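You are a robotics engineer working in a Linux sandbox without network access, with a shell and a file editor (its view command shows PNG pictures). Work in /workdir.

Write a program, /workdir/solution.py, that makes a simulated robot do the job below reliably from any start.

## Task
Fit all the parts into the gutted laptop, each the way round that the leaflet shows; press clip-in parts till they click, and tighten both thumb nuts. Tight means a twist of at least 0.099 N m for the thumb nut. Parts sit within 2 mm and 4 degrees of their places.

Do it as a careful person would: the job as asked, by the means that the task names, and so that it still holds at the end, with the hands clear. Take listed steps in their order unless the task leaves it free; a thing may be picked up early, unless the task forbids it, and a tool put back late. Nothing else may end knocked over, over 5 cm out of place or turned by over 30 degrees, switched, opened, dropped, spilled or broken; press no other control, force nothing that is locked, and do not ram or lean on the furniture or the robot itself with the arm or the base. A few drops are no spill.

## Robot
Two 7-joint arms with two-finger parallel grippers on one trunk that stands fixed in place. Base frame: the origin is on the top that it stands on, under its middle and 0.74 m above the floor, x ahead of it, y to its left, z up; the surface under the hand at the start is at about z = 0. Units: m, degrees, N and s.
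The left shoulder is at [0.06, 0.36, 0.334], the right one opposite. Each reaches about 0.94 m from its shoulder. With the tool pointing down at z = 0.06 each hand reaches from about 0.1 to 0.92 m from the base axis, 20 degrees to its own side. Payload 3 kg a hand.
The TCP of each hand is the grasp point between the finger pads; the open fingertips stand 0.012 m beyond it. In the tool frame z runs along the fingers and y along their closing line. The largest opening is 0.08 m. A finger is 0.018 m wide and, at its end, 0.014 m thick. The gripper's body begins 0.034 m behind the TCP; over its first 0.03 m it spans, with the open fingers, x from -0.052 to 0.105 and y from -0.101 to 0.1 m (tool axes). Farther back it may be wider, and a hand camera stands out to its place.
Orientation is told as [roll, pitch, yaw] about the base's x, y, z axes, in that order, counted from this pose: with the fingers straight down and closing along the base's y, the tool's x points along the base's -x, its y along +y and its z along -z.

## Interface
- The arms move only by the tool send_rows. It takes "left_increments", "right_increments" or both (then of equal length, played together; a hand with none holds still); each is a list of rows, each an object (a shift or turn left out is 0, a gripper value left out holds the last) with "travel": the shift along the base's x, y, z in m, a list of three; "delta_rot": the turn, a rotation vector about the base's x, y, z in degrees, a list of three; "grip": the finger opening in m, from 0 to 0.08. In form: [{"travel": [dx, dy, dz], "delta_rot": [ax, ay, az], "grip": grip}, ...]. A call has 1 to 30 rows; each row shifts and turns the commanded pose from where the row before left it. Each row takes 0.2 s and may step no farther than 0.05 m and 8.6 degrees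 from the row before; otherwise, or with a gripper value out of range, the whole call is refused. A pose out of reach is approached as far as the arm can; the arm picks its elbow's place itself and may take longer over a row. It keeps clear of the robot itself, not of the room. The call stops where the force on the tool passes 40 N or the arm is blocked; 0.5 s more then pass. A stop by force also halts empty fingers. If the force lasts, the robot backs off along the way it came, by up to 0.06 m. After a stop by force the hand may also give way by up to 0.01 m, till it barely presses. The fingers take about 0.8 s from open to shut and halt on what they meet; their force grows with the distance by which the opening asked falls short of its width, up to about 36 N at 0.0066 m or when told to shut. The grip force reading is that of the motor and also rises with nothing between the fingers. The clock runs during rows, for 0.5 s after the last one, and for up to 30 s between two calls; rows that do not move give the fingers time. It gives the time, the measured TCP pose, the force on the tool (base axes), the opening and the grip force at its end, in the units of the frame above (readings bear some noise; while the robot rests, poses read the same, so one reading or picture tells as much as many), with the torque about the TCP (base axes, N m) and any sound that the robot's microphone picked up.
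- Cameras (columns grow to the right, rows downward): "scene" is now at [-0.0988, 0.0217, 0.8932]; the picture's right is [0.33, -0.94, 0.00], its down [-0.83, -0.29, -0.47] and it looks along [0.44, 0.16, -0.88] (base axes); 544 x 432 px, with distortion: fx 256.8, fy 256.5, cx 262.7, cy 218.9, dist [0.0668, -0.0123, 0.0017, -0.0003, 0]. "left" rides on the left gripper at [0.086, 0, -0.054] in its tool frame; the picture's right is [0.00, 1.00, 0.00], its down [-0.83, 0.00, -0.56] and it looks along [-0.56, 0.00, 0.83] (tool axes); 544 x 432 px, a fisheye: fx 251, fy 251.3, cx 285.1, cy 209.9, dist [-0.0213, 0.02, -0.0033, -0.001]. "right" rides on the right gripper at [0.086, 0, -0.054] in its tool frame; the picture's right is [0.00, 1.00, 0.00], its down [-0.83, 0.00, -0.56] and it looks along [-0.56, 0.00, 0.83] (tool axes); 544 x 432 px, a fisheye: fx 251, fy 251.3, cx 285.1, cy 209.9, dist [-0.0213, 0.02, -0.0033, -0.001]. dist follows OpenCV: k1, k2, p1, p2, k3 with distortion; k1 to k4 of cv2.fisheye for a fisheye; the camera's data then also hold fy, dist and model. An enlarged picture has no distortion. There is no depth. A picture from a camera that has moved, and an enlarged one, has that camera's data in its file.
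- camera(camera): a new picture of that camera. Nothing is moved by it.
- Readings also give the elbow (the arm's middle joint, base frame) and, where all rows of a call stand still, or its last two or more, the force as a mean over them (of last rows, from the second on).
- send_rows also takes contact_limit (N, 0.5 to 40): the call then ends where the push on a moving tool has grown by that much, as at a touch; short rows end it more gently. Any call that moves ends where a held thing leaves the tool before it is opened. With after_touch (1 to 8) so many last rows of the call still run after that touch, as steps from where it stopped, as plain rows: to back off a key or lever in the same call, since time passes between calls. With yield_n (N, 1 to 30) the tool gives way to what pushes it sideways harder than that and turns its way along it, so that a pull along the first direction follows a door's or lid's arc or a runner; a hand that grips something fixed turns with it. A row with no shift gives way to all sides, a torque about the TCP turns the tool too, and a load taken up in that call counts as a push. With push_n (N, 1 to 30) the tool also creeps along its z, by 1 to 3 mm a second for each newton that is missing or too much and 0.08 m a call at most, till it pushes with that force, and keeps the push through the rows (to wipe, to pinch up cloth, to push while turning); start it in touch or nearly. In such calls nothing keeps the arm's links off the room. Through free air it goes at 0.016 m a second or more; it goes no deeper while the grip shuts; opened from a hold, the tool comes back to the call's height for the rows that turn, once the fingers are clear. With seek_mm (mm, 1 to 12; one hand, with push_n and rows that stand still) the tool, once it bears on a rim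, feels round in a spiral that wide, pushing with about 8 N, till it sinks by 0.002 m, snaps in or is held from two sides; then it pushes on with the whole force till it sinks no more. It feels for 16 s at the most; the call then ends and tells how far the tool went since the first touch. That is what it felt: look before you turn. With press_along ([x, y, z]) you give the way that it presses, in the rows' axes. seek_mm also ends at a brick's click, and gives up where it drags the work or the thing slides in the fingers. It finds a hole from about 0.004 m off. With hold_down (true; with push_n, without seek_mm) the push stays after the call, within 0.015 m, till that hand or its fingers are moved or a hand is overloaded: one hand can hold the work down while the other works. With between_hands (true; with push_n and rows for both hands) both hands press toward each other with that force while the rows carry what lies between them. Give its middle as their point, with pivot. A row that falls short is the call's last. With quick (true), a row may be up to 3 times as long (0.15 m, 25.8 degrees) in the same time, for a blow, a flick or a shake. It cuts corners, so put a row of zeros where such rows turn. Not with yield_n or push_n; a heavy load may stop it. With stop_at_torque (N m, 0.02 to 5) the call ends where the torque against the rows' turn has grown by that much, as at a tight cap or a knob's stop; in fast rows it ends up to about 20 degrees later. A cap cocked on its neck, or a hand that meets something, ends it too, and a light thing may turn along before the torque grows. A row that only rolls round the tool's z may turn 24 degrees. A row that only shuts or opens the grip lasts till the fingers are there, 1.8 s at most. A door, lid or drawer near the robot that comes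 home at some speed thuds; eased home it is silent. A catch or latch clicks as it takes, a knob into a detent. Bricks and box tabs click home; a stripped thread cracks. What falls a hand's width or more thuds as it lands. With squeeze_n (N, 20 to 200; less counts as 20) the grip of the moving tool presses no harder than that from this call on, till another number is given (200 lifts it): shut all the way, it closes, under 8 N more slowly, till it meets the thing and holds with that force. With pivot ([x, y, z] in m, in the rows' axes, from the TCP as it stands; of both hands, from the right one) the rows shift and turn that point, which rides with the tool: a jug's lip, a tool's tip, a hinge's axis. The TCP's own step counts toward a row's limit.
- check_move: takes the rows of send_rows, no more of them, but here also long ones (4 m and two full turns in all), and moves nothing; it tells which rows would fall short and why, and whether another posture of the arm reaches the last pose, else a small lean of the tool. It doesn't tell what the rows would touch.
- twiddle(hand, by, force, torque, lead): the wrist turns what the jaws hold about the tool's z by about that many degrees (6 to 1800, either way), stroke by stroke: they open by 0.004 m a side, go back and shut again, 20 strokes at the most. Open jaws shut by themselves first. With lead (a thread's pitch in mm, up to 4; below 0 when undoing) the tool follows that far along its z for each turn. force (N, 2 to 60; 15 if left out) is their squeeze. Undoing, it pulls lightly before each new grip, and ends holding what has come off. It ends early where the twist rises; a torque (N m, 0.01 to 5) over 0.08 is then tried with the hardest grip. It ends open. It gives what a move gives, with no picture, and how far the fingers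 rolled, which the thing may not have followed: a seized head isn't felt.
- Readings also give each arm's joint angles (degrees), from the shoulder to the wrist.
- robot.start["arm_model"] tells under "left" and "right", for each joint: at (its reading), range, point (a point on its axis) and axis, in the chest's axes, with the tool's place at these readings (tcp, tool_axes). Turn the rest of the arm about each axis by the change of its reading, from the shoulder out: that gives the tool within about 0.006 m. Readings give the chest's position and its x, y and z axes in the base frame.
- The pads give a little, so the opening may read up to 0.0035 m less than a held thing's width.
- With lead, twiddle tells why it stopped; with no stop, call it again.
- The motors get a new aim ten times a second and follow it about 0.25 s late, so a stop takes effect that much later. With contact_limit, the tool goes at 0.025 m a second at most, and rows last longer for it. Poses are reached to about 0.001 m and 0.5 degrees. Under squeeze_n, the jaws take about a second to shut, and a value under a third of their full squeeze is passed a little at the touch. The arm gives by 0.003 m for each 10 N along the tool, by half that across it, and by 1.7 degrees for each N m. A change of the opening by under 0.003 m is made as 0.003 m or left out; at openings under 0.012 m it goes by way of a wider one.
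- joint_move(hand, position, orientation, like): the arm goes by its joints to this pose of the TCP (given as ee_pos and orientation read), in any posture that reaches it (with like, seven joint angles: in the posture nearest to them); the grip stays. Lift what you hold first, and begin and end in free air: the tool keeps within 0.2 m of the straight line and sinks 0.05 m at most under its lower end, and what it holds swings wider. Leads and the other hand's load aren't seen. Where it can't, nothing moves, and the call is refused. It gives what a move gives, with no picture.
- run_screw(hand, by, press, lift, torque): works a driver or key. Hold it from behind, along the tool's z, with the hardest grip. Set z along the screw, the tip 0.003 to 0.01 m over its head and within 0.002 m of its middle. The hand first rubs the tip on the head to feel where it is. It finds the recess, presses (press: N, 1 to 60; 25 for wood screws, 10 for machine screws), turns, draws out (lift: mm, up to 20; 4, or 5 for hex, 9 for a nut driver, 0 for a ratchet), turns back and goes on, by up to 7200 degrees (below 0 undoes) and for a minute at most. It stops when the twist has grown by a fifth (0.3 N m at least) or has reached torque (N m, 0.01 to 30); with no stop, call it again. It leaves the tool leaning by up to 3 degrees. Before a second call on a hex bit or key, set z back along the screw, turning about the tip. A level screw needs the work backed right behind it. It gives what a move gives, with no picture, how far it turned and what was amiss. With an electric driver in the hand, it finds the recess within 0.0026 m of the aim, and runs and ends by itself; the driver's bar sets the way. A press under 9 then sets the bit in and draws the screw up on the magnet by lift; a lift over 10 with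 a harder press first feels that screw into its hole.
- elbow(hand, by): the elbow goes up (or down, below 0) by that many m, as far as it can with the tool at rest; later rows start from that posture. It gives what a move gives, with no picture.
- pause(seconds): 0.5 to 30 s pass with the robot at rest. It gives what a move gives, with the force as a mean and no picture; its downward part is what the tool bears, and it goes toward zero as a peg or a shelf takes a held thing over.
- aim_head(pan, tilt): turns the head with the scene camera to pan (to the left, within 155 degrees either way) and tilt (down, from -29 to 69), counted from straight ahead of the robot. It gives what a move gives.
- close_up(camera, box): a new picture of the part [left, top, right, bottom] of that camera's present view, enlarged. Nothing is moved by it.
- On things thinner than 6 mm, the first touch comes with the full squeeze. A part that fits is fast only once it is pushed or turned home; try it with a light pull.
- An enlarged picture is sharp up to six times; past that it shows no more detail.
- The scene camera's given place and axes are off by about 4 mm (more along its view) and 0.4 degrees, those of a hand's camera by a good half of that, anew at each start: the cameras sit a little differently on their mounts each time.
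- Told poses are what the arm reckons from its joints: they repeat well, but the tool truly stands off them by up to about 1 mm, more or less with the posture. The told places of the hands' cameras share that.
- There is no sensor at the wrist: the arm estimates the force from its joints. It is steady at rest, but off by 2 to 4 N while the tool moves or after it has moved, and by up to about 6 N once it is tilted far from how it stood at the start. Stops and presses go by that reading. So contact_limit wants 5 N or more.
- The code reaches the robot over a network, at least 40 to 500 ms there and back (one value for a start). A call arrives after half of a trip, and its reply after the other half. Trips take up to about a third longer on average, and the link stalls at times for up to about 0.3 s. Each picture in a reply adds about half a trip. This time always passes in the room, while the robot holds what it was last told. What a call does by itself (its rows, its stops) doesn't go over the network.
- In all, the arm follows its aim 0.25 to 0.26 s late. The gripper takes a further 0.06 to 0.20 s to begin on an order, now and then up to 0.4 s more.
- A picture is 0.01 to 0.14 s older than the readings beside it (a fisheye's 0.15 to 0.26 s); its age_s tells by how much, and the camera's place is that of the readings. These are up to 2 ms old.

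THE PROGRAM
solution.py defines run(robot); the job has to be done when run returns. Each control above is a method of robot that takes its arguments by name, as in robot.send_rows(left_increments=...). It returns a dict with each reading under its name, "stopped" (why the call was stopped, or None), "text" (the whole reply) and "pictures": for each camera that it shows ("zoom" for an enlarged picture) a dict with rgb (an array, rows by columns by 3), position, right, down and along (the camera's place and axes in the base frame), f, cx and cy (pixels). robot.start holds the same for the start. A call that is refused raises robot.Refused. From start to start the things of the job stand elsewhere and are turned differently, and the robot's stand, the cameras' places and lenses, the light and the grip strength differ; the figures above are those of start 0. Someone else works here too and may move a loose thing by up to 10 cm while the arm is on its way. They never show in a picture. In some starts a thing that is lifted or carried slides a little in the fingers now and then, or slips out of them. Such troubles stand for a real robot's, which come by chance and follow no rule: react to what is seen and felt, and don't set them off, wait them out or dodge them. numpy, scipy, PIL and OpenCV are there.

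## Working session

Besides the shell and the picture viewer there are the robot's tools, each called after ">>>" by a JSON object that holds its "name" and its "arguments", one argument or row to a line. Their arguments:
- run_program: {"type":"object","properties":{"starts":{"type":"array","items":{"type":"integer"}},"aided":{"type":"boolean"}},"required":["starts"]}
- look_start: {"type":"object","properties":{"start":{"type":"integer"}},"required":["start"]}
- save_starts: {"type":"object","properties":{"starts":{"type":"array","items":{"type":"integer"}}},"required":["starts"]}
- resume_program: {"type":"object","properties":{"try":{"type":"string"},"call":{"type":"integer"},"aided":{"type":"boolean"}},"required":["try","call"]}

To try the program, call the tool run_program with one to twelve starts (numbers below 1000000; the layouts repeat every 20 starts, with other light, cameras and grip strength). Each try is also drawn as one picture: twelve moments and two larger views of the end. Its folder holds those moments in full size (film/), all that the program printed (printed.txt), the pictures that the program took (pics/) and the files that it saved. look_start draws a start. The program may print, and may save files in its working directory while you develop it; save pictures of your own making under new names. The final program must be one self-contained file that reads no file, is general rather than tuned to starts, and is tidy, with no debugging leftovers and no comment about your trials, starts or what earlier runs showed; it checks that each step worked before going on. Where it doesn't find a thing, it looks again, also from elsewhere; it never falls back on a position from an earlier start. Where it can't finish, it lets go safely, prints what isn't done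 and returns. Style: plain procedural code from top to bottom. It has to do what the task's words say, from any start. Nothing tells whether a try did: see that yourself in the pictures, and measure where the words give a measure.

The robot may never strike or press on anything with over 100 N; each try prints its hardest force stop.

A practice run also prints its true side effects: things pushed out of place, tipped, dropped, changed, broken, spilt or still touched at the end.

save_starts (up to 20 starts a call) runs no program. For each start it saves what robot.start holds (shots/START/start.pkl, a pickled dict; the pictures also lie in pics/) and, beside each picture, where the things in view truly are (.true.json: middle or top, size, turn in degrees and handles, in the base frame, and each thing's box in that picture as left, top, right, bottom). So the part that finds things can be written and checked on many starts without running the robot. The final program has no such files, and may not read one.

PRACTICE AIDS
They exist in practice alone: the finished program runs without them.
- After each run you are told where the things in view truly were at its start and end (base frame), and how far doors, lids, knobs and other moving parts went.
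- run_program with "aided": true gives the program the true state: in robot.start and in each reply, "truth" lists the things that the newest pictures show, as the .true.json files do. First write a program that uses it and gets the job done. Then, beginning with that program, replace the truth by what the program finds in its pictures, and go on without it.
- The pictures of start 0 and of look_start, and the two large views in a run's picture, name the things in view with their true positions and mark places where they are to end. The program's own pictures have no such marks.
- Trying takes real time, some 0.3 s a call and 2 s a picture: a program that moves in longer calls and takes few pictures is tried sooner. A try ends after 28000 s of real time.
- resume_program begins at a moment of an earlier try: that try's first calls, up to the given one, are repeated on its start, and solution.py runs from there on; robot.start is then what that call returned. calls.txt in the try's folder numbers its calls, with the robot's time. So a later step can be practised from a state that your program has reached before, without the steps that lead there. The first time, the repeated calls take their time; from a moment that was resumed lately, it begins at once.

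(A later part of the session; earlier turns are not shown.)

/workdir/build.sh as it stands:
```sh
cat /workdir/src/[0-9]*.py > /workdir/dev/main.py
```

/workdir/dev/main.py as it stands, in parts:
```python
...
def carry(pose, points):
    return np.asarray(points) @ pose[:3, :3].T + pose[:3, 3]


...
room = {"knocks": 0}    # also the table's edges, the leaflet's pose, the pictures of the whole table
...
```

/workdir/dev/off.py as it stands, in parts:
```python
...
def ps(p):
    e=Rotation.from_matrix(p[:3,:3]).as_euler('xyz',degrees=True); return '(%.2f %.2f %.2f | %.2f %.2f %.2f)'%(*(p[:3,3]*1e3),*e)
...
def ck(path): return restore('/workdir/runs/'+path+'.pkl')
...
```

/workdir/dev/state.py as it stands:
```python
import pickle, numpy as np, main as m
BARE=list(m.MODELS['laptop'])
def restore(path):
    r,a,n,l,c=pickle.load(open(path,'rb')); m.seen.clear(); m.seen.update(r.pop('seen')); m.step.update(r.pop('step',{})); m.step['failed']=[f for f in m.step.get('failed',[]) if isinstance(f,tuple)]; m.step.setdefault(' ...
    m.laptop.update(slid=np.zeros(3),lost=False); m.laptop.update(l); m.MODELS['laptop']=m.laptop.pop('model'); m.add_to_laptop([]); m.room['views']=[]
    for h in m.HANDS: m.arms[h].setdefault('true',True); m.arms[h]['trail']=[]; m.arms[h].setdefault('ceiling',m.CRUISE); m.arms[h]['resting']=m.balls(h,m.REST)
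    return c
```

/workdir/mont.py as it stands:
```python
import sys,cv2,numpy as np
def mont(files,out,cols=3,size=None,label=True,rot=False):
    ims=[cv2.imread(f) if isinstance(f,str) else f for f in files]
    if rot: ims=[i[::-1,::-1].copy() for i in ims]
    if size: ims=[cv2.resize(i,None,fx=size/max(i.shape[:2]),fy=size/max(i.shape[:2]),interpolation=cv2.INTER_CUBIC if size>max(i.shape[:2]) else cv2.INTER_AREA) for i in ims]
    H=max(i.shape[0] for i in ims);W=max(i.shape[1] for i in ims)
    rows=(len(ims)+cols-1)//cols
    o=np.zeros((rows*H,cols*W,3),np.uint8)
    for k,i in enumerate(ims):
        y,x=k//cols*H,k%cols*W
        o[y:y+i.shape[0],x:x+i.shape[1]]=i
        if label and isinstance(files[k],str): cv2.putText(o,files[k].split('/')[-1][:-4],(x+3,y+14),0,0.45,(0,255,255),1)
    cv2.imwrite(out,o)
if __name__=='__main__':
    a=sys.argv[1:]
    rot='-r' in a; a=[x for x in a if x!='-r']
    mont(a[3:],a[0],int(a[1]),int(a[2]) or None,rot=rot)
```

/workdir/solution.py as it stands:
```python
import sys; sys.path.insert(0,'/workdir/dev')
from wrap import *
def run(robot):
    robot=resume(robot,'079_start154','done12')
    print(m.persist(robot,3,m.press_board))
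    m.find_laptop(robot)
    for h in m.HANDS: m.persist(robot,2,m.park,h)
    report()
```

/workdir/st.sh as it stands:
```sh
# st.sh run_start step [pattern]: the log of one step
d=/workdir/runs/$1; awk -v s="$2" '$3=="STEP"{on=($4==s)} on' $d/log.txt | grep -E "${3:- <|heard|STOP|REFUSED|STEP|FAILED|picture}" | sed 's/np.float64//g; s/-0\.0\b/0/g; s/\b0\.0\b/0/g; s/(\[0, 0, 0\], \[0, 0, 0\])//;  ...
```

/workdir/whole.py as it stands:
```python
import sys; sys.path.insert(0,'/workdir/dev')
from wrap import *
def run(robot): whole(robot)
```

>>> {"name": "resume_program", "arguments": {
  "try": "079_start154",
  "call": 1114
}}

```text
start 154: the program ran to its end; ended at 1836 s after 36 calls; force stops 0; side effects: none; picture: runs/081_start154/film.png
truly, at the start (base frame, m): gutted laptop middle [0.324, 0.324, 0.009], turned -89.0 degrees; main board middle [0.234, 0.754, 0.018], turned 76.0 degrees; heat sink middle [0.431, 0.593, 0.009], turned -105.0 degrees; cooling fan middle [0.427, 0.819, 0.005], turned 166.0 degrees; port board middle [0.407, -0.003, 0.005], turned -126.0 degrees; laptop speaker middle [0.512, -0.089, 0.005], turned -3.0 degrees; laptop speaker middle [0.427, 0.086, 0.005], turned 86.0 degrees; processor middle [0.249, -0.012, 0.015], turned -90.0 degrees; ram module middle [0.243, 0.062, 0.016], turned -90.0 degrees; ram module middle [0.305, 0.062, 0.016], turned -90.0 degrees; solid state stick middle [0.307, -0.036, 0.016], turned -90.0 degrees; wifi card middle [0.249, -0.072, 0.016], turned -90.0 degrees; coin cell middle [0.303, -0.108, 0.016], turned -90.0 degrees; thumb nut middle [0.554, 0.235, 0.005], turned -85.0 degrees; charging jack middle [0.691, 0.169, 0.006], turned -122.0 degrees; hinge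 cover middle [0.08, -0.087, 0.005], turned -159.0 degrees
truly, at the end (base frame, m): gutted laptop middle [0.324, 0.324, 0.009], turned -89.0 degrees; main board middle [0.359, 0.293, 0.022], turned -89.0 degrees; heat sink middle [0.379, 0.412, 0.019], turned -88.0 degrees; cooling fan middle [0.375, 0.448, 0.015], turned -89.0 degrees; port board middle [0.315, 0.461, 0.017], turned -89.0 degrees; laptop speaker middle [0.512, -0.089, 0.005], turned -3.0 degrees; laptop speaker middle [0.427, 0.086, 0.005], turned 86.0 degrees; processor middle [0.373, 0.361, 0.019], turned -88.0 degrees; ram module middle [0.336, 0.254, 0.02], turned -89.0 degrees; ram module middle [0.386, 0.256, 0.021], turned -88.0 degrees; solid state stick middle [0.317, 0.348, 0.02], turned -89.0 degrees; wifi card middle [0.389, 0.205, 0.02], turned -88.0 degrees; coin cell middle [0.339, 0.204, 0.02], turned -88.0 degrees; thumb nut middle [0.403, 0.362, 0.028], turned -1.0 degrees; thumb nut middle [0.343, 0.361, 0.028], turned -11.0 degrees; charging jack middle [0.691, 0.169, 0.006], turned -122.0 degrees
True
```

```bash
cd /workdir; cut -c1-170 runs/081_start154/log.txt | sed -n 1,40p
```

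```text
1115   698 send l  ([-0.1, -0.0, 16.3], [-0.0, 0.0, 0.0]) t 1784.9 (428.1 383.0 70.4) [0.2, 0.0, -89.6] F [2.7, 0.7, -1.7] gap 0.0 gf 20.1  
1115   698 <best_plan 0.2s (0.7, 'right', -89, '(-19.00 -0.00 23.30 | 180.00 0.00 -30.00)', None, 0)
1116   699 join l  1.0 t 1788.4 (296.0 359.9 645.8) [0.1, -0.1, -45.0] F [2.6, 0.4, -0.6] gap 0.0 gf 20.3  
1117   700 join r  1.0 t 1789.9 (480.7 -231.8 501.7) [0.1, 0.1, 48.8] F [0.0, 1.3, 1.1] gap 0.0597 gf 0.2  
1118   700 join r  3.0 t 1792.1 (546.6 -41.4 358.0) [0.0, -0.1, 53.0] F [-0.1, 0.9, 1.6] gap 0.0597 gf 0.0  
1119   701 join r  1.0 t 1794.4 (500.7 159.9 214.3) [-0.1, -0.3, 56.7] F [-0.2, -0.3, 2.1] gap 0.0597 gf 0.1  
1120   701 join r  1.0 t 1795.8 (357.9 312.1 69.6) [-0.5, -0.1, 60.7] F [-0.6, -0.2, 2.1] gap 0.0597 gf 0.0  
1121   701 send r  ([0.0, 0.0, 0.0], [0, 0, 0]) t 1797.4 (357.5 312.4 70.2) [-0.1, 0.0, 60.7] F [0.2, 1.1, 1.3] gap 0.0 gf 21.9  
1122   702 send r  ([0.2, 0.1, -19.4], [0.1, -0.1, 0.1]) t 1798.5 (358.4 312.6 50.7) [-0.1, 0.0, 60.7] F [0.3, 0.7, 2.1] gap 0.0 gf 21.3  
1123   702 send r  ([-0.5, 0.0, -4.0], [-0.0, -0.0, 0.0]) t 1800.3 (357.7 312.9 46.6) [-0.1, 0.0, 60.7] F [-1.0, 0.0, 1.6] gap 0.0 gf 22.0  
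1124   702 send r  ([0.0, -0.3, -3.8], [-0.0, -0.0, 0.0]) t 1801.9 (357.7 312.4 43.2) [-0.1, 0.0, 60.7] F [-0.3, 0.6, 1.5] gap 0.0 gf 21.7  
1125   703 send r  ([0.0, 0.0, -0.5], [-0.0, -0.0, 0.0]) t 1802.9 (357.8 312.4 43.3) [-0.1, 0.0, 60.7] F [-0.4, 0.6, 1.6] gap 0.0 gf 21.9  
1126   703 send r  ([0.0, 0.0, -0.5], [-0.0, -0.0, 0.0]) t 1803.8 (357.7 312.4 41.9) [-0.1, 0.0, 60.7] F [0.1, 0.0, 1.4] gap 0.0 gf 21.7  
1126   703 <come_down 4.8s ('right', '(357.74 312.52 36.84 | -179.88 0.12 -119.24)')
1127   703 send r  ([0.0, 0.0, -2.5], [-0.0, -0.0, 0.0]) t 1805.2 (357.5 312.3 39.7) [-0.1, 0.0, 60.7] F [-0.8, 0.5, 0.9] gap 0.0 gf 21.6  
1128   703 send r  ([0.0, 0.0, -2.5], [-0.0, -0.0, 0.0]) t 1806.6 (357.5 312.3 37.5) [-0.1, 0.0, 60.7] F [-0.7, 0.1, 1.4] gap 0.0 gf 21.5  
1129   704 send r  ([0.0, 0.0, -2.5], [-0.0, -0.0, 0.0]) t 1808.0 (357.5 312.4 35.9) [-0.1, 0.0, 60.7] F [-0.5, -0.6, 4.2] gap 0.0 gf 22.0  
1130   705 send r  ([0.0, 0.0, -1.6], [-0.0, -0.0, 0.0]) t 1809.2 (357.5 312.5 35.9) [-0.1, 0.0, 60.7] F [-0.9, -1.6, 6.1] gap 0.0 gf 21.6  
1131   706 send r  ([0.0, 0.0, 2.6], [0, 0, 0]) t 1810.2 (357.5 312.4 35.9) [-0.1, 0.0, 60.7] F [-0.2, 0.1, 2.4] gap 0.0 gf 21.8  
1132   707 send r  ([-0.0, 0.0, -1.6], [0, 0, 0]) t 1811.5 (357.5 312.4 35.9) [-0.1, 0.0, 60.7] F [-0.5, -0.5, 4.2] gap 0.0 gf 21.8  
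1133   708 send r  ([-0.0, -0.0, -1.6], [0, 0, 0]) t 1812.9 (357.5 312.5 35.9) [-0.1, 0.0, 60.7] F [-1.4, -2.9, 8.1] gap 0.0 gf 22.0  
1134   709 send r  ([-0.1, -0.2, -1.6], [0, 0, 0]) t 1814.3 (357.5 312.5 35.9) [-0.1, 0.0, 60.7] F [-2.5, -5.2, 11.8] gap 0.0 gf 21.6  
1135   711 send r  ([-0.2, -0.4, -0.5], [0, 0, 0]) t 1815.7 (357.5 312.5 35.9) [-0.1, -0.1, 60.7] F [0.4, -0.7, 10.5] gap 0.0 gf 22.2  
1136   712 send r  ([0.0, -0.0, -0.9], [0, 0, 0]) t 1817.0 (357.5 312.5 35.9) [-0.1, -0.1, 60.7] F [0.0, -1.6, 12.2] gap 0.0 gf 22.1  
1137   713 send r  ([-0.0, -0.1, -0.5], [0, 0, 0]) t 1818.4 (357.5 312.5 35.9) [-0.1, -0.1, 60.7] F [-0.1, -1.8, 12.2] gap 0.0 gf 22.2  
1138   715 send r  ([-0.0, -0.1, -0.5], [0, 0, 0]) t 1819.8 (357.5 312.5 35.9) [-0.1, -0.1, 60.7] F [-0.5, -2.8, 14.1] gap 0.0 gf 21.6  
1139   716 send r  ([0.0, 0.0, 6.8], [0, 0, 0]) t 1821.0 (357.1 310.9 36.0) [0.0, 0.0, 60.7] F [-0.5, 1.7, 1.3] gap 0.0 gf 21.6  
1139   716 <push 9.7s 35.9
1140   716 send r  ([0.6, 1.6, 20.8], [0.0, -0.2, 0.1]) t 1822.4 (357.2 312.6 56.8) [-0.5, -0.3, 60.7] F [0.8, 0.8, 1.3] gap 0.0 gf 21.9  
1140   716 <press 18.3s True
1141   717 send r  ([-0.1, -0.0, 13.2], [0.0, 0.0, 0.0]) t 1823.3 (357.1 312.7 69.4) [-0.5, -0.3, 60.7] F [-0.4, 0.9, 1.4] gap 0.0 gf 22.1  
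1142   717 join r  3.0 t 1825.1 (294.2 249.3 360.2) [-0.1, -0.2, 69.0] F [0.8, 1.2, 1.0] gap 0.0 gf 21.7  
1143   718 picture 0 right [0.323 0.325 0.   ] 0.3
1143   718    fit find_laptop v 0 (323.88 323.10 -2.13 | -0.01 -0.19 -88.69) d (1.94 -3.87 -2.13 | -0.01 -0.19 0.45) ±(0.26 0.24 0.70 | 0.27 0.23 0.12) share 0.78
1143   719    fit find_laptop v 0 (323.89 323.10 -2.19 | -0.01 -0.30 -88.70) d (-0.00 0.01 -0.06 | -0.00 -0.11 -0.01) ±(0.26 0.23 0.67 | 0.27 0.22 0.12) share 0.78
1144   719 join r  3.0 t 1827.5 (324.9 323.2 254.3) [0.1, 0.0, 68.6] F [0.2, 1.2, 2.2] gap 0.0 gf 21.6  
1145   720 join r  3.0 t 1828.8 (341.9 369.6 150.3) [0.1, 0.0, 68.6] F [-0.4, 1.0, 1.8] gap 0.0 gf 21.8  
1146   720 picture 1 right [ 0.324  0.323 -0.002] 0.15
1146   720    fit measure_laptop v 1 (324.29 323.71 -0.96 | 0.09 -0.23 -88.68) d (-0.59 0.42 1.23 | 0.10 0.07 0.02) ±(0.12 0.09 0.16 | 0.12 0.10 0.06) share 0.81
1146   720 <find_laptop 4.0s (324.29 323.71 -0.96 | 0.09 -0.23 -88.68)
```

```bash
cd /workdir; sh build.sh; python dev/unused.py; awk 'length>120' dev/main.py | wc -l; cp -r src src_082; cp whole.py solution.py
```

```text
unused global run
long [] 2038 lines
0
```

>>> {"name": "run_program", "arguments": {
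  "starts": [173,178,174,160,161,162,163,164,165,166,167,172]
}}

```text
start 173: the program ran to its end; ended at 3074 s after 1964 calls; force stops 0; side effects: none; picture: runs/082_start173/film.png
truly, at the start (base frame, m): gutted laptop middle [0.285, 0.26, 0.009], turned -90.0 degrees; main board middle [0.124, 0.599, 0.016], turned 142.0 degrees; heat sink middle [0.354, 0.567, 0.009], turned -100.0 degrees; cooling fan middle [0.348, 0.776, 0.005], turned 142.0 degrees; port board middle [0.4, -0.081, 0.005], turned -16.0 degrees; laptop speaker middle [0.45, 0.033, 0.005], turned -60.0 degrees; laptop speaker middle [0.556, -0.127, 0.005], turned -150.0 degrees; processor middle [0.245, -0.059, 0.015], turned -86.0 degrees; ram module middle [0.234, 0.014, 0.016], turned -86.0 degrees; ram module middle [0.296, 0.019, 0.016], turned -86.0 degrees; solid state stick middle [0.305, -0.079, 0.016], turned -86.0 degrees; wifi card middle [0.25, -0.119, 0.016], turned -86.0 degrees; coin cell middle [0.306, -0.151, 0.016], turned -86.0 degrees; charging jack middle [-0.034, 0.077, 0.006], turned 153.0 degrees; hinge cover middle [0.43, 0.247, 0.005], turned 71.0 degrees; hinge cover middle [0.136, -0.062, 0.005], turned -23.0 degrees
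truly, at the end (base frame, m): gutted laptop middle [0.306, 0.292, 0.009], turned -91.0 degrees; main board middle [0.34, 0.26, 0.022], turned -91.0 degrees; heat sink middle [0.365, 0.377, 0.019], turned -91.0 degrees; cooling fan middle [0.362, 0.414, 0.015], turned -91.0 degrees; port board middle [0.303, 0.429, 0.017], turned -90.0 degrees; laptop speaker middle [0.239, 0.441, 0.015], turned -91.0 degrees; laptop speaker middle [0.233, 0.145, 0.015], turned -91.0 degrees; ram module middle [0.315, 0.222, 0.02], turned -91.0 degrees; ram module middle [0.365, 0.221, 0.02], turned -91.0 degrees; solid state stick middle [0.301, 0.316, 0.02], turned -91.0 degrees; wifi card middle [0.366, 0.17, 0.02], turned -91.0 degrees; hinge cover middle [0.412, 0.347, 0.015], turned -91.0 degrees; hinge cover middle [0.41, 0.233, 0.015], turned -91.0 degrees; slim hard disk middle [0.235, 0.209, 0.014], turned -91.0 degrees; flat battery pack middle [0.237, 0.337, 0.015], turned -91.0 degrees
0 right camera does not see laptop where it was.

start 178: the program ran to its end; ended at 2762 s after 1600 calls; force stops 0; side effects: none; picture: runs/082_start178/film.png
truly, at the start (base frame, m): gutted laptop middle [0.285, 0.26, 0.009], turned -90.0 degrees; main board middle [0.263, 0.683, 0.019], turned 176.0 degrees; heat sink middle [0.357, 0.536, 0.009], turned -95.0 degrees; cooling fan middle [0.355, 0.683, 0.005], turned -144.0 degrees; port board middle [0.328, 0.034, 0.005], turned -119.0 degrees; laptop speaker middle [0.566, 0.005, 0.005], turned 147.0 degrees; laptop speaker middle [0.114, -0.101, 0.005], turned 88.0 degrees; processor middle [0.201, -0.054, 0.015], turned -90.0 degrees; ram module middle [0.194, 0.02, 0.016], turned -90.0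 degrees; ram module middle [0.256, 0.021, 0.016], turned -90.0 degrees; solid state stick middle [0.259, -0.077, 0.016], turned -90.0 degrees; wifi card middle [0.201, -0.114, 0.016], turned -90.0 degrees; thumb nut middle [0.336, -0.214, 0.005], turned 76.0 degrees; thumb nut middle [0.381, -0.139, 0.005], turned -61.0 degrees; charging jack middle [0.457, -0.193, 0.006], turned 25.0 degrees; hinge cover middle [0.258, -0.229, 0.005], turned 133.0 degrees
truly, at the end (base frame, m): gutted laptop middle [0.286, 0.24, 0.009], turned -90.0 degrees; main board middle [0.32, 0.208, 0.022], turned -90.0 degrees; heat sink middle [0.344, 0.327, 0.019], turned -90.0 degrees; cooling fan middle [0.34, 0.364, 0.015], turned -90.0 degrees; port board middle [0.28, 0.378, 0.017], turned -90.0 degrees; laptop speaker middle [0.216, 0.389, 0.015], turned -90.0 degrees; laptop speaker middle [0.216, 0.092, 0.015], turned 90.0 degrees; ram module middle [0.296, 0.171, 0.02], turned -90.0 degrees; ram module middle [0.346, 0.17, 0.02], turned -90.0 degrees; solid state stick middle [0.28, 0.265, 0.02], turned -90.0 degrees; wifi card middle [0.348, 0.119, 0.02], turned -90.0 degrees; thumb nut middle [0.306, 0.276, 0.028], turned 12.0 degrees; charging jack middle [0.358, 0.082, 0.016], turned -90.0 degrees; hinge cover middle [0.391, 0.297, 0.015], turned -90.0 degrees; hinge cover middle [0.391, 0.183, 0.015], turned 90.0 degrees; slim hard disk middle [0.216, 0.155, 0.014], turned -90.0 degrees

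start 174: the program ran to its end; ended at 2723 s after 1702 calls; force stops 1, the hardest at 40 N; side effects: none; picture: runs/082_start174/film.png
truly, at the start (base frame, m): gutted laptop middle [0.324, 0.324, 0.009], turned -89.0 degrees; main board middle [0.234, 0.754, 0.018], turned 76.0 degrees; heat sink middle [0.431, 0.594, 0.009], turned -105.0 degrees; cooling fan middle [0.427, 0.819, 0.005], turned 167.0 degrees; port board middle [0.407, -0.003, 0.005], turned -126.0 degrees; laptop speaker middle [0.512, -0.089, 0.005], turned -3.0 degrees; laptop speaker middle [0.427, 0.086, 0.005], turned 86.0 degrees; processor middle [0.249, -0.012, 0.015], turned -90.0 degrees; ram module middle [0.243, 0.062, 0.016], turned -90.0 degrees; ram module middle [0.305, 0.062, 0.016], turned -90.0 degrees; solid state stick middle [0.307, -0.036, 0.016], turned -90.0 degrees; wifi card middle [0.249, -0.072, 0.016], turned -90.0 degrees; coin cell middle [0.303, -0.108, 0.016], turned -90.0 degrees; thumb nut middle [0.554, 0.235, 0.005], turned -85.0 degrees; charging jack middle [0.691, 0.17, 0.006], turned -122.0 degrees; hinge cover middle [0.08, -0.087, 0.005], turned -159.0 degrees
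truly, at the end (base frame, m): gutted laptop middle [0.363, 0.326, 0.009], turned -90.0 degrees; main board middle [0.397, 0.294, 0.022], turned -90.0 degrees; heat sink middle [0.42, 0.413, 0.019], turned -90.0 degrees; cooling fan middle [0.417, 0.45, 0.015], turned -90.0 degrees; port board middle [0.357, 0.463, 0.017], turned -89.0 degrees; laptop speaker middle [0.294, 0.178, 0.015], turned -90.0 degrees; laptop speaker middle [0.293, 0.474, 0.015], turned -90.0 degrees; ram module middle [0.373, 0.256, 0.02], turned -90.0 degrees; ram module middle [0.423, 0.256, 0.02], turned -90.0 degrees; solid state stick middle [0.357, 0.35, 0.02], turned -90.0 degrees; wifi card middle [0.425, 0.205, 0.02], turned -90.0 degrees; thumb nut middle [0.443, 0.362, 0.028], turned -133.0 degrees; charging jack middle [0.435, 0.168, 0.016], turned -90.0 degrees; hinge cover middle [0.468, 0.269, 0.015], turned -90.0 degrees; hinge cover middle [0.468, 0.383, 0.015], turned -90.0 degrees; slim hard disk middle [0.293, 0.241, 0.014], turned -90.0 degrees
8 port board is not where it was.

start 160: the program ran to its end; ended at 2512 s after 1659 calls; force stops 0; side effects: none; picture: runs/082_start160/film.png
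truly, at the start (base frame, m): gutted laptop middle [0.338, 0.308, 0.009], turned -85.0 degrees; main board middle [0.189, 0.72, 0.018], turned 116.0 degrees; heat sink middle [0.377, 0.605, 0.009], turned -77.0 degrees; cooling fan middle [0.371, 0.789, 0.005], turned -166.0 degrees; port board middle [0.431, -0.2, 0.005], turned 54.0 degrees; laptop speaker middle [0.427, -0.115, 0.005], turned -104.0 degrees; laptop speaker middle [0.459, -0.013, 0.005], turned -17.0 degrees; processor middle [0.27, -0.03, 0.015], turned -93.0 degrees; ram module middle [0.267, 0.044, 0.016], turned -93.0 degrees; ram module middle [0.329, 0.041, 0.016], turned -93.0 degrees; solid state stick middle [0.327, -0.057, 0.016], turned -93.0 degrees; wifi card middle [0.267, -0.09, 0.016], turned -93.0 degrees; coin cell middle [0.319, -0.129, 0.016], turned -93.0 degrees; thumb nut middle [0.195, -0.165, 0.005], turned 28.0 degrees; thumb nut middle [0.185, -0.056, 0.005], turned -23.0 degrees; charging jack middle [0.451, 0.104, 0.006], turned 8.0 degrees
truly, at the end (base frame, m): gutted laptop middle [0.337, 0.308, 0.009], turned -85.0 degrees; main board middle [0.374, 0.279, 0.022], turned -85.0 degrees; heat sink middle [0.387, 0.399, 0.019], turned -85.0 degrees; cooling fan middle [0.38, 0.435, 0.015], turned -85.0 degrees; port board middle [0.32, 0.444, 0.017], turned -85.0 degrees; laptop speaker middle [0.254, 0.449, 0.015], turned 95.0 degrees; laptop speaker middle [0.281, 0.154, 0.015], turned -85.0 degrees; ram module middle [0.354, 0.239, 0.02], turned -85.0 degrees; ram module middle [0.403, 0.244, 0.02], turned -85.0 degrees; solid state stick middle [0.329, 0.332, 0.02], turned -85.0 degrees; wifi card middle [0.41, 0.193, 0.02], turned -85.0 degrees; coin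 cell middle [0.36, 0.189, 0.02], turned -88.0 degrees; thumb nut middle [0.354, 0.346, 0.028], turned -32.0 degrees; charging jack middle [0.423, 0.157, 0.016], turned -85.0 degrees; hinge cover middle [0.447, 0.261, 0.015], turned 95.0 degrees; hinge cover middle [0.437, 0.374, 0.015], turned 95.0 degrees
5 right hand was stopped: stopped in row 3 (right hand): held

start 161: the program ran to its end; ended at 3177 s after 1597 calls; force stops 0; side effects: none; picture: runs/082_start161/film.png
truly, at the start (base frame, m): gutted laptop middle [0.296, 0.153, 0.009], turned -93.0 degrees; main board middle [0.177, 0.535, 0.018], turned -169.0 degrees; heat sink middle [0.379, 0.459, 0.009], turned -79.0 degrees; port board middle [0.524, -0.017, 0.005], turned 170.0 degrees; laptop speaker middle [0.555, -0.175, 0.005], turned -68.0 degrees; laptop speaker middle [0.359, -0.115, 0.005], turned 141.0 degrees; processor middle [0.145, -0.186, 0.015], turned -66.0 degrees; ram module middle [0.11, -0.121, 0.016], turned -66.0 degrees; ram module middle [0.167, -0.096, 0.016], turned -66.0 degrees; solid state stick middle [0.208, -0.185, 0.016], turned -66.0 degrees; wifi card middle [0.169, -0.241, 0.016], turned -66.0 degrees; coin cell middle [0.233, -0.252, 0.016], turned -66.0 degrees; thumb nut middle [0.384, -0.172, 0.005], turned 27.0 degrees; thumb nut middle [0.446, -0.064, 0.005], turned -48.0 degrees; charging jack middle [0.066, 0.031, 0.006], turned -139.0 degrees; hinge cover middle [0.443, -0.186, 0.005], turned 112.0 degrees
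truly, at the end (base frame, m): gutted laptop middle [0.294, 0.154, 0.009], turned -93.0 degrees; main board middle [0.326, 0.12, 0.022], turned -93.0 degrees; heat sink middle [0.355, 0.236, 0.019], turned -93.0 degrees; cooling fan middle [0.354, 0.273, 0.015], turned -93.0 degrees; port board middle [0.296, 0.291, 0.017], turned -93.0 degrees; laptop speaker middle [0.215, 0.01, 0.015], turned -93.0 degrees; laptop speaker middle [0.232, 0.305, 0.015], turned -93.0 degrees; ram module middle [0.35, 0.08, 0.02], turned -93.0 degrees; ram module middle [0.3, 0.083, 0.02], turned -93.0 degrees; solid state stick middle [0.289, 0.178, 0.02], turned -93.0 degrees; wifi card middle [0.349, 0.029, 0.02], turned -93.0 degrees; coin cell middle [0.299, 0.032, 0.02], turned -64.0 degrees; thumb nut middle [0.315, 0.188, 0.028], turned 97.0 degrees; thumb nut middle [0.375, 0.185, 0.028], turned 23.0 degrees; charging jack middle [0.357, -0.008, 0.016], turned -94.0 degrees; hinge cover middle [0.395, 0.091, 0.015], turned 87.0 degrees

start 162: the program ran to its end; ended at 3426 s after 2015 calls; force stops 1, the hardest at 40 N; side effects: none; picture: runs/082_start162/film.png
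truly, at the start (base frame, m): gutted laptop middle [0.315, 0.211, 0.009], turned -88.0 degrees; main board middle [0.353, 0.708, 0.017], turned 1.0 degrees; heat sink middle [0.417, 0.508, 0.009], turned -125.0 degrees; port board middle [0.65, -0.04, 0.005], turned 178.0 degrees; laptop speaker middle [0.658, -0.126, 0.005], turned 117.0 degrees; laptop speaker middle [0.503, 0.012, 0.005], turned 105.0 degrees; processor middle [0.247, -0.118, 0.015], turned -91.0 degrees; ram module middle [0.243, -0.044, 0.016], turned -91.0 degrees; ram module middle [0.305, -0.046, 0.016], turned -91.0 degrees; solid state stick middle [0.305, -0.144, 0.016], turned -91.0 degrees; wifi card middle [0.246, -0.178, 0.016], turned -91.0 degrees; coin cell middle [0.299, -0.216, 0.016], turned -91.0 degrees; thumb nut middle [0.513, 0.163, 0.005], turned -116.0 degrees; hinge cover middle [0.407, -0.112, 0.005], turned 74.0 degrees; hinge cover middle [0.392, -0.023, 0.005], turned 111.0 degrees; slim hard disk middle [0.322, -0.34, 0.004], turned 4.0 degrees
truly, at the end (base frame, m): gutted laptop middle [0.356, 0.215, 0.009], turned -89.0 degrees; main board middle [0.39, 0.184, 0.022], turned -89.0 degrees; heat sink middle [0.412, 0.302, 0.019], turned -89.0 degrees; cooling fan middle [0.408, 0.339, 0.015], turned -89.0 degrees; port board middle [0.348, 0.352, 0.017], turned -88.0 degrees; laptop speaker middle [0.288, 0.066, 0.015], turned -89.0 degrees; laptop speaker middle [0.284, 0.362, 0.015], turned 90.0 degrees; processor middle [0.405, 0.252, 0.019], turned -89.0 degrees; ram module middle [0.366, 0.146, 0.02], turned -89.0 degrees; ram module middle [0.416, 0.146, 0.02], turned -89.0 degrees; solid state stick middle [0.349, 0.24, 0.02], turned -89.0 degrees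; wifi card middle [0.419, 0.095, 0.02], turned -90.0 degrees; coin cell middle [0.369, 0.095, 0.02], turned -90.0 degrees; thumb nut middle [0.435, 0.253, 0.028], turned -134.0 degrees; hinge cover middle [0.46, 0.274, 0.015], turned 91.0 degrees; hinge cover middle [0.462, 0.16, 0.015], turned 91.0 degrees
5 right arm was stopped: stopped (right hand): held thing left; 5 ram module does not go home. x2; 5 ram module does not lie right in its place.; 5 Looking all over table for ram module.; 15 hard disk does not go home. x3; 15 hard disk does not lie right in its place.

start 163: the program ran to its end; ended at 2888 s after 1736 calls; force stops 0; side effects: none; picture: runs/082_start163/film.png
truly, at the start (base frame, m): gutted laptop middle [0.313, 0.307, 0.009], turned -84.0 degrees; main board middle [0.37, 0.798, 0.015], turned -62.0 degrees; heat sink middle [0.399, 0.591, 0.009], turned -76.0 degrees; cooling fan middle [0.395, 0.715, 0.005], turned -86.0 degrees; port board middle [0.19, -0.179, 0.005], turned -180.0 degrees; laptop speaker middle [0.672, 0.173, 0.005], turned 44.0 degrees; laptop speaker middle [0.474, -0.061, 0.005], turned -111.0 degrees; processor middle [0.252, -0.027, 0.015], turned -89.0 degrees; ram module middle [0.244, 0.047, 0.016], turned -89.0 degrees; ram module middle [0.306, 0.048, 0.016], turned -89.0 degrees; solid state stick middle [0.31, -0.05, 0.016], turned -89.0 degrees; wifi card middle [0.253, -0.087, 0.016], turned -89.0 degrees; coin cell middle [0.307, -0.122, 0.016], turned -89.0 degrees; thumb nut middle [0.564, 0.029, 0.005], turned 115.0 degrees; thumb nut middle [0.391, -0.169, 0.005], turned 146.0 degrees; charging jack middle [0.525, 0.044, 0.006], turned -143.0 degrees
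truly, at the end (base frame, m): gutted laptop middle [0.341, 0.31, 0.009], turned -84.0 degrees; main board middle [0.379, 0.281, 0.022], turned -84.0 degrees; heat sink middle [0.389, 0.401, 0.019], turned -84.0 degrees; cooling fan middle [0.382, 0.437, 0.015], turned -84.0 degrees; port board middle [0.321, 0.446, 0.017], turned -83.0 degrees; laptop speaker middle [0.287, 0.156, 0.015], turned -84.0 degrees; laptop speaker middle [0.256, 0.449, 0.015], turned 96.0 degrees; processor middle [0.387, 0.351, 0.019], turned -84.0 degrees; ram module middle [0.359, 0.241, 0.02], turned -84.0 degrees; ram module middle [0.408, 0.246, 0.02], turned -84.0 degrees; solid state stick middle [0.333, 0.333, 0.02], turned -84.0 degrees; wifi card middle [0.416, 0.196, 0.02], turned -84.0 degrees; thumb nut middle [0.357, 0.347, 0.028], turned 103.0 degrees; thumb nut middle [0.417, 0.354, 0.028], turned -133.0 degrees; charging jack middle [0.429, 0.16, 0.016], turned -84.0 degrees; hinge cover middle [0.452, 0.264, 0.015], turned -84.0 degrees
7 cooling fan is not where it was.

start 164: the program ran to its end; ended at 2465 s after 1593 calls; force stops 0; side effects: none; picture: runs/082_start164/film.png
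truly, at the start (base frame, m): gutted laptop middle [0.311, 0.165, 0.009], turned -94.0 degrees; main board middle [0.307, 0.627, 0.014], turned -21.0 degrees; heat sink middle [0.41, 0.435, 0.009], turned -90.0 degrees; cooling fan middle [0.569, 0.655, 0.005], turned 179.0 degrees; port board middle [0.564, 0.02, 0.005], turned 19.0 degrees; laptop speaker middle [0.573, -0.117, 0.005], turned -97.0 degrees; laptop speaker middle [0.385, -0.123, 0.005], turned -72.0 degrees; processor middle [0.234, -0.148, 0.015], turned -94.0 degrees; ram module middle [0.233, -0.074, 0.016], turned -94.0 degrees; ram module middle [0.294, -0.078, 0.016], turned -94.0 degrees; solid state stick middle [0.29, -0.176, 0.016], turned -94.0 degrees; wifi card middle [0.23, -0.208, 0.016], turned -94.0 degrees; coin cell middle [0.282, -0.248, 0.016], turned -94.0 degrees; thumb nut middle [0.348, -0.046, 0.005], turned -68.0 degrees; charging jack middle [0.651, -0.182, 0.006], turned 57.0 degrees; hinge cover middle [0.561, -0.207, 0.005], turned -173.0 degrees
truly, at the end (base frame, m): gutted laptop middle [0.311, 0.166, 0.009], turned -94.0 degrees; main board middle [0.343, 0.132, 0.022], turned -93.0 degrees; heat sink middle [0.374, 0.248, 0.019], turned -93.0 degrees; cooling fan middle [0.652, 0.639, 0.005], turned -165.0 degrees; port board middle [0.314, 0.303, 0.017], turned -93.0 degrees; laptop speaker middle [0.232, 0.023, 0.015], turned -94.0 degrees; laptop speaker middle [0.251, 0.317, 0.015], turned -94.0 degrees; processor middle [0.363, 0.199, 0.019], turned -93.0 degrees; ram module middle [0.317, 0.095, 0.02], turned -93.0 degrees; ram module middle [0.367, 0.092, 0.02], turned -93.0 degrees; solid state stick middle [0.307, 0.19, 0.02], turned -94.0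 degrees; wifi card middle [0.366, 0.041, 0.02], turned -93.0 degrees; coin cell middle [0.316, 0.044, 0.02], turned -96.0 degrees; thumb nut middle [0.393, 0.197, 0.028], turned -84.0 degrees; charging jack middle [0.373, 0.003, 0.016], turned -94.0 degrees; hinge cover middle [0.412, 0.102, 0.015], turned -94.0 degrees
FAILED 7 cooling fan
7 cooling fan is not where it was.; 7 no hand can touch cooling fan. x9

start 165: the program ran to its end; ended at 2987 s after 1823 calls; force stops 0; side effects: none; picture: runs/082_start165/film.png
truly, at the start (base frame, m): gutted laptop middle [0.359, 0.303, 0.009], turned -89.0 degrees; main board middle [0.269, 0.786, 0.009], turned -8.0 degrees; heat sink middle [0.412, 0.62, 0.009], turned -107.0 degrees; cooling fan middle [0.449, 0.77, 0.005], turned 24.0 degrees; port board middle [0.503, -0.081, 0.005], turned 82.0 degrees; laptop speaker middle [0.569, 0.282, 0.005], turned -109.0 degrees; laptop speaker middle [0.459, -0.183, 0.005], turned 147.0 degrees; processor middle [0.251, -0.015, 0.015], turned -94.0 degrees; ram module middle [0.25, 0.06, 0.016], turned -94.0 degrees; ram module middle [0.312, 0.056, 0.016], turned -94.0 degrees; solid state stick middle [0.308, -0.042, 0.016], turned -94.0 degrees; wifi card middle [0.248, -0.075, 0.016], turned -94.0 degrees; coin cell middle [0.299, -0.114, 0.016], turned -94.0 degrees; thumb nut middle [0.171, 0.015, 0.005], turned -130.0 degrees; thumb nut middle [0.103, 0.054, 0.005], turned 43.0 degrees; charging jack middle [0.273, -0.175, 0.006], turned 55.0 degrees
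truly, at the end (base frame, m): gutted laptop middle [0.326, 0.333, 0.009], turned -91.0 degrees; main board middle [0.359, 0.3, 0.022], turned -91.0 degrees; heat sink middle [0.386, 0.417, 0.019], turned -91.0 degrees; cooling fan middle [0.383, 0.455, 0.015], turned -91.0 degrees; port board middle [0.323, 0.47, 0.017], turned -90.0 degrees; laptop speaker middle [0.26, 0.482, 0.015], turned -91.0 degrees; laptop speaker middle [0.253, 0.186, 0.015], turned 89.0 degrees; processor middle [0.377, 0.367, 0.019], turned -91.0 degrees; ram module middle [0.335, 0.262, 0.02], turned -91.0 degrees; ram module middle [0.385, 0.261, 0.02], turned -91.0 degrees; solid state stick middle [0.321, 0.357, 0.02], turned -91.0 degrees; wifi card middle [0.385, 0.21, 0.02], turned -92.0 degrees; coin cell middle [0.335, 0.211, 0.02], turned -155.0 degrees; thumb nut middle [0.347, 0.368, 0.028], turned -149.0 degrees; charging jack middle [0.395, 0.173, 0.016], turned -91.0 degrees; hinge cover middle [0.43, 0.274, 0.015], turned -92.0 degrees
0 right camera does not see laptop where it was.; 6 coin cell has slid too far in fingers.

start 166: the program ran to its end; ended at 2652 s after 1688 calls; force stops 0; side effects: none; picture: runs/082_start166/film.png
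truly, at the start (base frame, m): gutted laptop middle [0.331, 0.196, 0.009], turned -90.0 degrees; main board middle [0.375, 0.692, 0.015], turned 93.0 degrees; heat sink middle [0.413, 0.459, 0.009], turned -99.0 degrees; cooling fan middle [0.401, 0.6, 0.005], turned -94.0 degrees; port board middle [0.532, -0.238, 0.005], turned -174.0 degrees; laptop speaker middle [0.42, -0.232, 0.005], turned -46.0 degrees; laptop speaker middle [0.646, -0.005, 0.005], turned 156.0 degrees; processor middle [0.266, -0.12, 0.015], turned -94.0 degrees; ram module middle [0.265, -0.046, 0.016], turned -94.0 degrees; ram module middle [0.327, -0.05, 0.016], turned -94.0 degrees; solid state stick middle [0.322, -0.148, 0.016], turned -94.0 degrees; wifi card middle [0.262, -0.18, 0.016], turned -94.0 degrees; coin cell middle [0.313, -0.22, 0.016], turned -94.0 degrees; thumb nut middle [0.574, 0.012, 0.005], turned -36.0 degrees; charging jack middle [0.643, -0.085, 0.006], turned -124.0 degrees; hinge cover middle [0.118, -0.064, 0.005], turned -41.0 degrees
truly, at the end (base frame, m): gutted laptop middle [0.331, 0.197, 0.009], turned -90.0 degrees; main board middle [0.365, 0.166, 0.022], turned -90.0 degrees; heat sink middle [0.388, 0.284, 0.019], turned -89.0 degrees; cooling fan middle [0.384, 0.321, 0.015], turned -90.0 degrees; port board middle [0.324, 0.335, 0.017], turned -89.0 degrees; laptop speaker middle [0.26, 0.345, 0.015], turned 90.0 degrees; laptop speaker middle [0.263, 0.049, 0.015], turned -89.0 degrees; ram module middle [0.342, 0.128, 0.02], turned -90.0 degrees; ram module middle [0.392, 0.128, 0.02], turned -90.0 degrees; solid state stick middle [0.325, 0.222, 0.02], turned -90.0 degrees; wifi card middle [0.394, 0.077, 0.02], turned -89.0 degrees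; thumb nut middle [0.351, 0.234, 0.028], turned -52.0 degrees; charging jack middle [0.404, 0.04, 0.016], turned -89.0 degrees; hinge cover middle [0.437, 0.141, 0.015], turned 90.0 degrees; hinge cover middle [0.436, 0.255, 0.015], turned -90.0 degrees; slim hard disk middle [0.262, 0.112, 0.014], turned -90.0 degrees
10 fingers did not close on thumb nut.

start 167: the program ran to its end; ended at 2859 s after 1672 calls; force stops 2, the hardest at 40 N; side effects: none; picture: runs/082_start167/film.png
truly, at the start (base frame, m): gutted laptop middle [0.331, 0.413, 0.009], turned -91.0 degrees; main board middle [0.082, 0.644, 0.009], turned -97.0 degrees; heat sink middle [0.432, 0.68, 0.009], turned -84.0 degrees; cooling fan middle [0.446, 0.82, 0.005], turned 88.0 degrees; port board middle [0.339, -0.066, 0.005], turned -7.0 degrees; laptop speaker middle [0.44, 0.046, 0.005], turned -145.0 degrees; laptop speaker middle [0.095, 0.031, 0.005], turned -57.0 degrees; processor middle [0.249, 0.088, 0.015], turned -90.0 degrees; ram module middle [0.243, 0.162, 0.016], turned -90.0 degrees; ram module middle [0.305, 0.162, 0.016], turned -90.0 degrees; solid state stick middle [0.307, 0.064, 0.016], turned -90.0 degrees; wifi card middle [0.249, 0.028, 0.016], turned -90.0 degrees; coin cell middle [0.303, -0.008, 0.016], turned -90.0 degrees; thumb nut middle [0.128, 0.215, 0.005], turned -151.0 degrees; thumb nut middle [0.606, -0.012, 0.005], turned -149.0 degrees; charging jack middle [0.184, 0.059, 0.006], turned 53.0 degrees
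truly, at the end (base frame, m): gutted laptop middle [0.368, 0.415, 0.009], turned -92.0 degrees; main board middle [0.401, 0.382, 0.022], turned -92.0 degrees; heat sink middle [0.428, 0.5, 0.019], turned -92.0 degrees; cooling fan middle [0.425, 0.536, 0.015], turned -92.0 degrees; port board middle [0.366, 0.552, 0.017], turned -91.0 degrees; laptop speaker middle [0.302, 0.565, 0.015], turned -92.0 degrees; laptop speaker middle [0.294, 0.269, 0.015], turned -92.0 degrees; processor middle [0.419, 0.45, 0.019], turned -92.0 degrees; ram module middle [0.376, 0.345, 0.02], turned -92.0 degrees; ram module middle [0.426, 0.343, 0.02], turned -92.0 degrees; solid state stick middle [0.363, 0.439, 0.02], turned -92.0 degrees; wifi card middle [0.426, 0.292, 0.02], turned -92.0 degrees; coin cell middle [0.376, 0.294, 0.02], turned -92.0 degrees; thumb nut middle [0.449, 0.449, 0.028], turned -65.0 degrees; thumb nut middle [0.389, 0.451, 0.028], turned -168.0 degrees; charging jack middle [0.435, 0.255, 0.016], turned -92.0 degrees

start 172: the program ran to its end; ended at 2765 s after 1593 calls; force stops 0; side effects: none; picture: runs/082_start172/film.png
truly, at the start (base frame, m): gutted laptop middle [0.346, 0.073, 0.009], turned -92.0 degrees; main board middle [0.367, 0.551, 0.015], turned -81.0 degrees; heat sink middle [0.405, 0.342, 0.009], turned -90.0 degrees; cooling fan middle [0.407, 0.461, 0.005], turned -86.0 degrees; port board middle [0.376, -0.249, 0.005], turned -109.0 degrees; laptop speaker middle [0.631, -0.024, 0.005], turned 178.0 degrees; laptop speaker middle [0.517, -0.058, 0.005], turned 101.0 degrees; processor middle [0.244, -0.274, 0.015], turned -91.0 degrees; ram module middle [0.239, -0.2, 0.016], turned -91.0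 degrees; ram module middle [0.301, -0.201, 0.016], turned -91.0 degrees; solid state stick middle [0.301, -0.299, 0.016], turned -91.0 degrees; wifi card middle [0.242, -0.334, 0.016], turned -91.0 degrees; coin cell middle [0.295, -0.371, 0.016], turned -91.0 degrees; thumb nut middle [0.516, 0.0, 0.005], turned -167.0 degrees; thumb nut middle [0.174, 0.098, 0.005], turned 180.0 degrees; charging jack middle [0.178, -0.274, 0.006], turned -15.0 degrees
truly, at the end (base frame, m): gutted laptop middle [0.344, 0.072, 0.009], turned -92.0 degrees; main board middle [0.378, 0.04, 0.022], turned -92.0 degrees; heat sink middle [0.405, 0.157, 0.019], turned -91.0 degrees; cooling fan middle [0.402, 0.193, 0.015], turned -92.0 degrees; port board middle [0.343, 0.21, 0.017], turned -92.0 degrees; laptop speaker middle [0.278, 0.222, 0.015], turned -92.0 degrees; laptop speaker middle [0.27, -0.073, 0.015], turned 88.0 degrees; processor middle [0.396, 0.107, 0.019], turned -91.0 degrees; ram module middle [0.353, 0.002, 0.02], turned -92.0 degrees; ram module middle [0.403, 0.001, 0.02], turned -92.0 degrees; solid state stick middle [0.339, 0.097, 0.02], turned -92.0 degrees; wifi card middle [0.403, -0.05, 0.02], turned -92.0 degrees; coin cell middle [0.353, -0.049, 0.02], turned -92.0 degrees; thumb nut middle [0.426, 0.106, 0.028], turned 176.0 degrees; charging jack middle [0.412, -0.088, 0.016], turned -92.0 degrees; hinge cover middle [0.451, 0.126, 0.015], turned 88.0 degrees
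```

```bash
cd /workdir; W=170 sh st.sh 082_start164 7 | head -24; python - <<'E'
import sys; sys.path.insert(0,'/workdir/dev')
from off import *
ck('082_start164/ck_done6')
print(ps(room['leaflet']),{k:round(v,3) for k,v in room.items() if isinstance(v,float)})
print(carry(inv(room['leaflet']),[(.652,.639,0)]))
E
ls runs/082_start164/film
```

```text
656 STEP 7 cooling fan
661 picture 123 left [0.572 0.655 0.003] 0.16
661 <locate ('cooling fan', '(570.14 655.91 -0.07 | -0.01 0.01 178.84)')
661 <best_plan (8.6, 'left', 179, '(-0.00 -0.00 18.20 | 180.00 0.00 -90.00)', True, 68)
661 <best_plan None
668 picture 124 left [0.57 0.655 0.009] 0.056162746525025384
668 <pick TROUBLE the cooling fan is not where it was
668 <fit_part TROUBLE the cooling fan is not where it was
674 picture 125 left [0.57 0.656 0.001] 0.16
676 picture 126 left [0.57 0.656 0.001] 0.16
676 <locate ('cooling fan', '(652.56 639.33 0.12 | 0.00 0.04 -164.55)')
676 <best_plan None
676 <best_plan None
676 <best_plan None
676 <come_down TROUBLE no hand can touch the cooling fan
676 <draw_out TROUBLE no hand can touch the cooling fan
676 <fit_part TROUBLE no hand can touch the cooling fan
679 picture 127 left [0.652 0.639 0.001] 0.16
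679 <locate ('cooling fan', '(652.97 639.32 0.04 | -0.02 -0.01 -164.74)')
679 <best_plan None
679 <best_plan None
679 <best_plan None
679 <come_down TROUBLE no hand can touch the cooling fan
679 <draw_out TROUBLE no hand can touch the cooling fan
(487.65 385.43 0.00 | 0.00 0.00 -93.00) {'front': np.float64(-0.06), 'back': np.float64(0.724), 'right': np.float64(-0.988), 'left': np.float64(0.78)}
[[-0.2618209   0.15085674  0.        ]]
00_0s.png
01_26s.png
02_135s.png
03_215s.png
04_336s.png
05_514s.png
06_783s.png
07_964s.png
08_1229s.png
09_1585s.png
10_2161s.png
11_2465s.png
```

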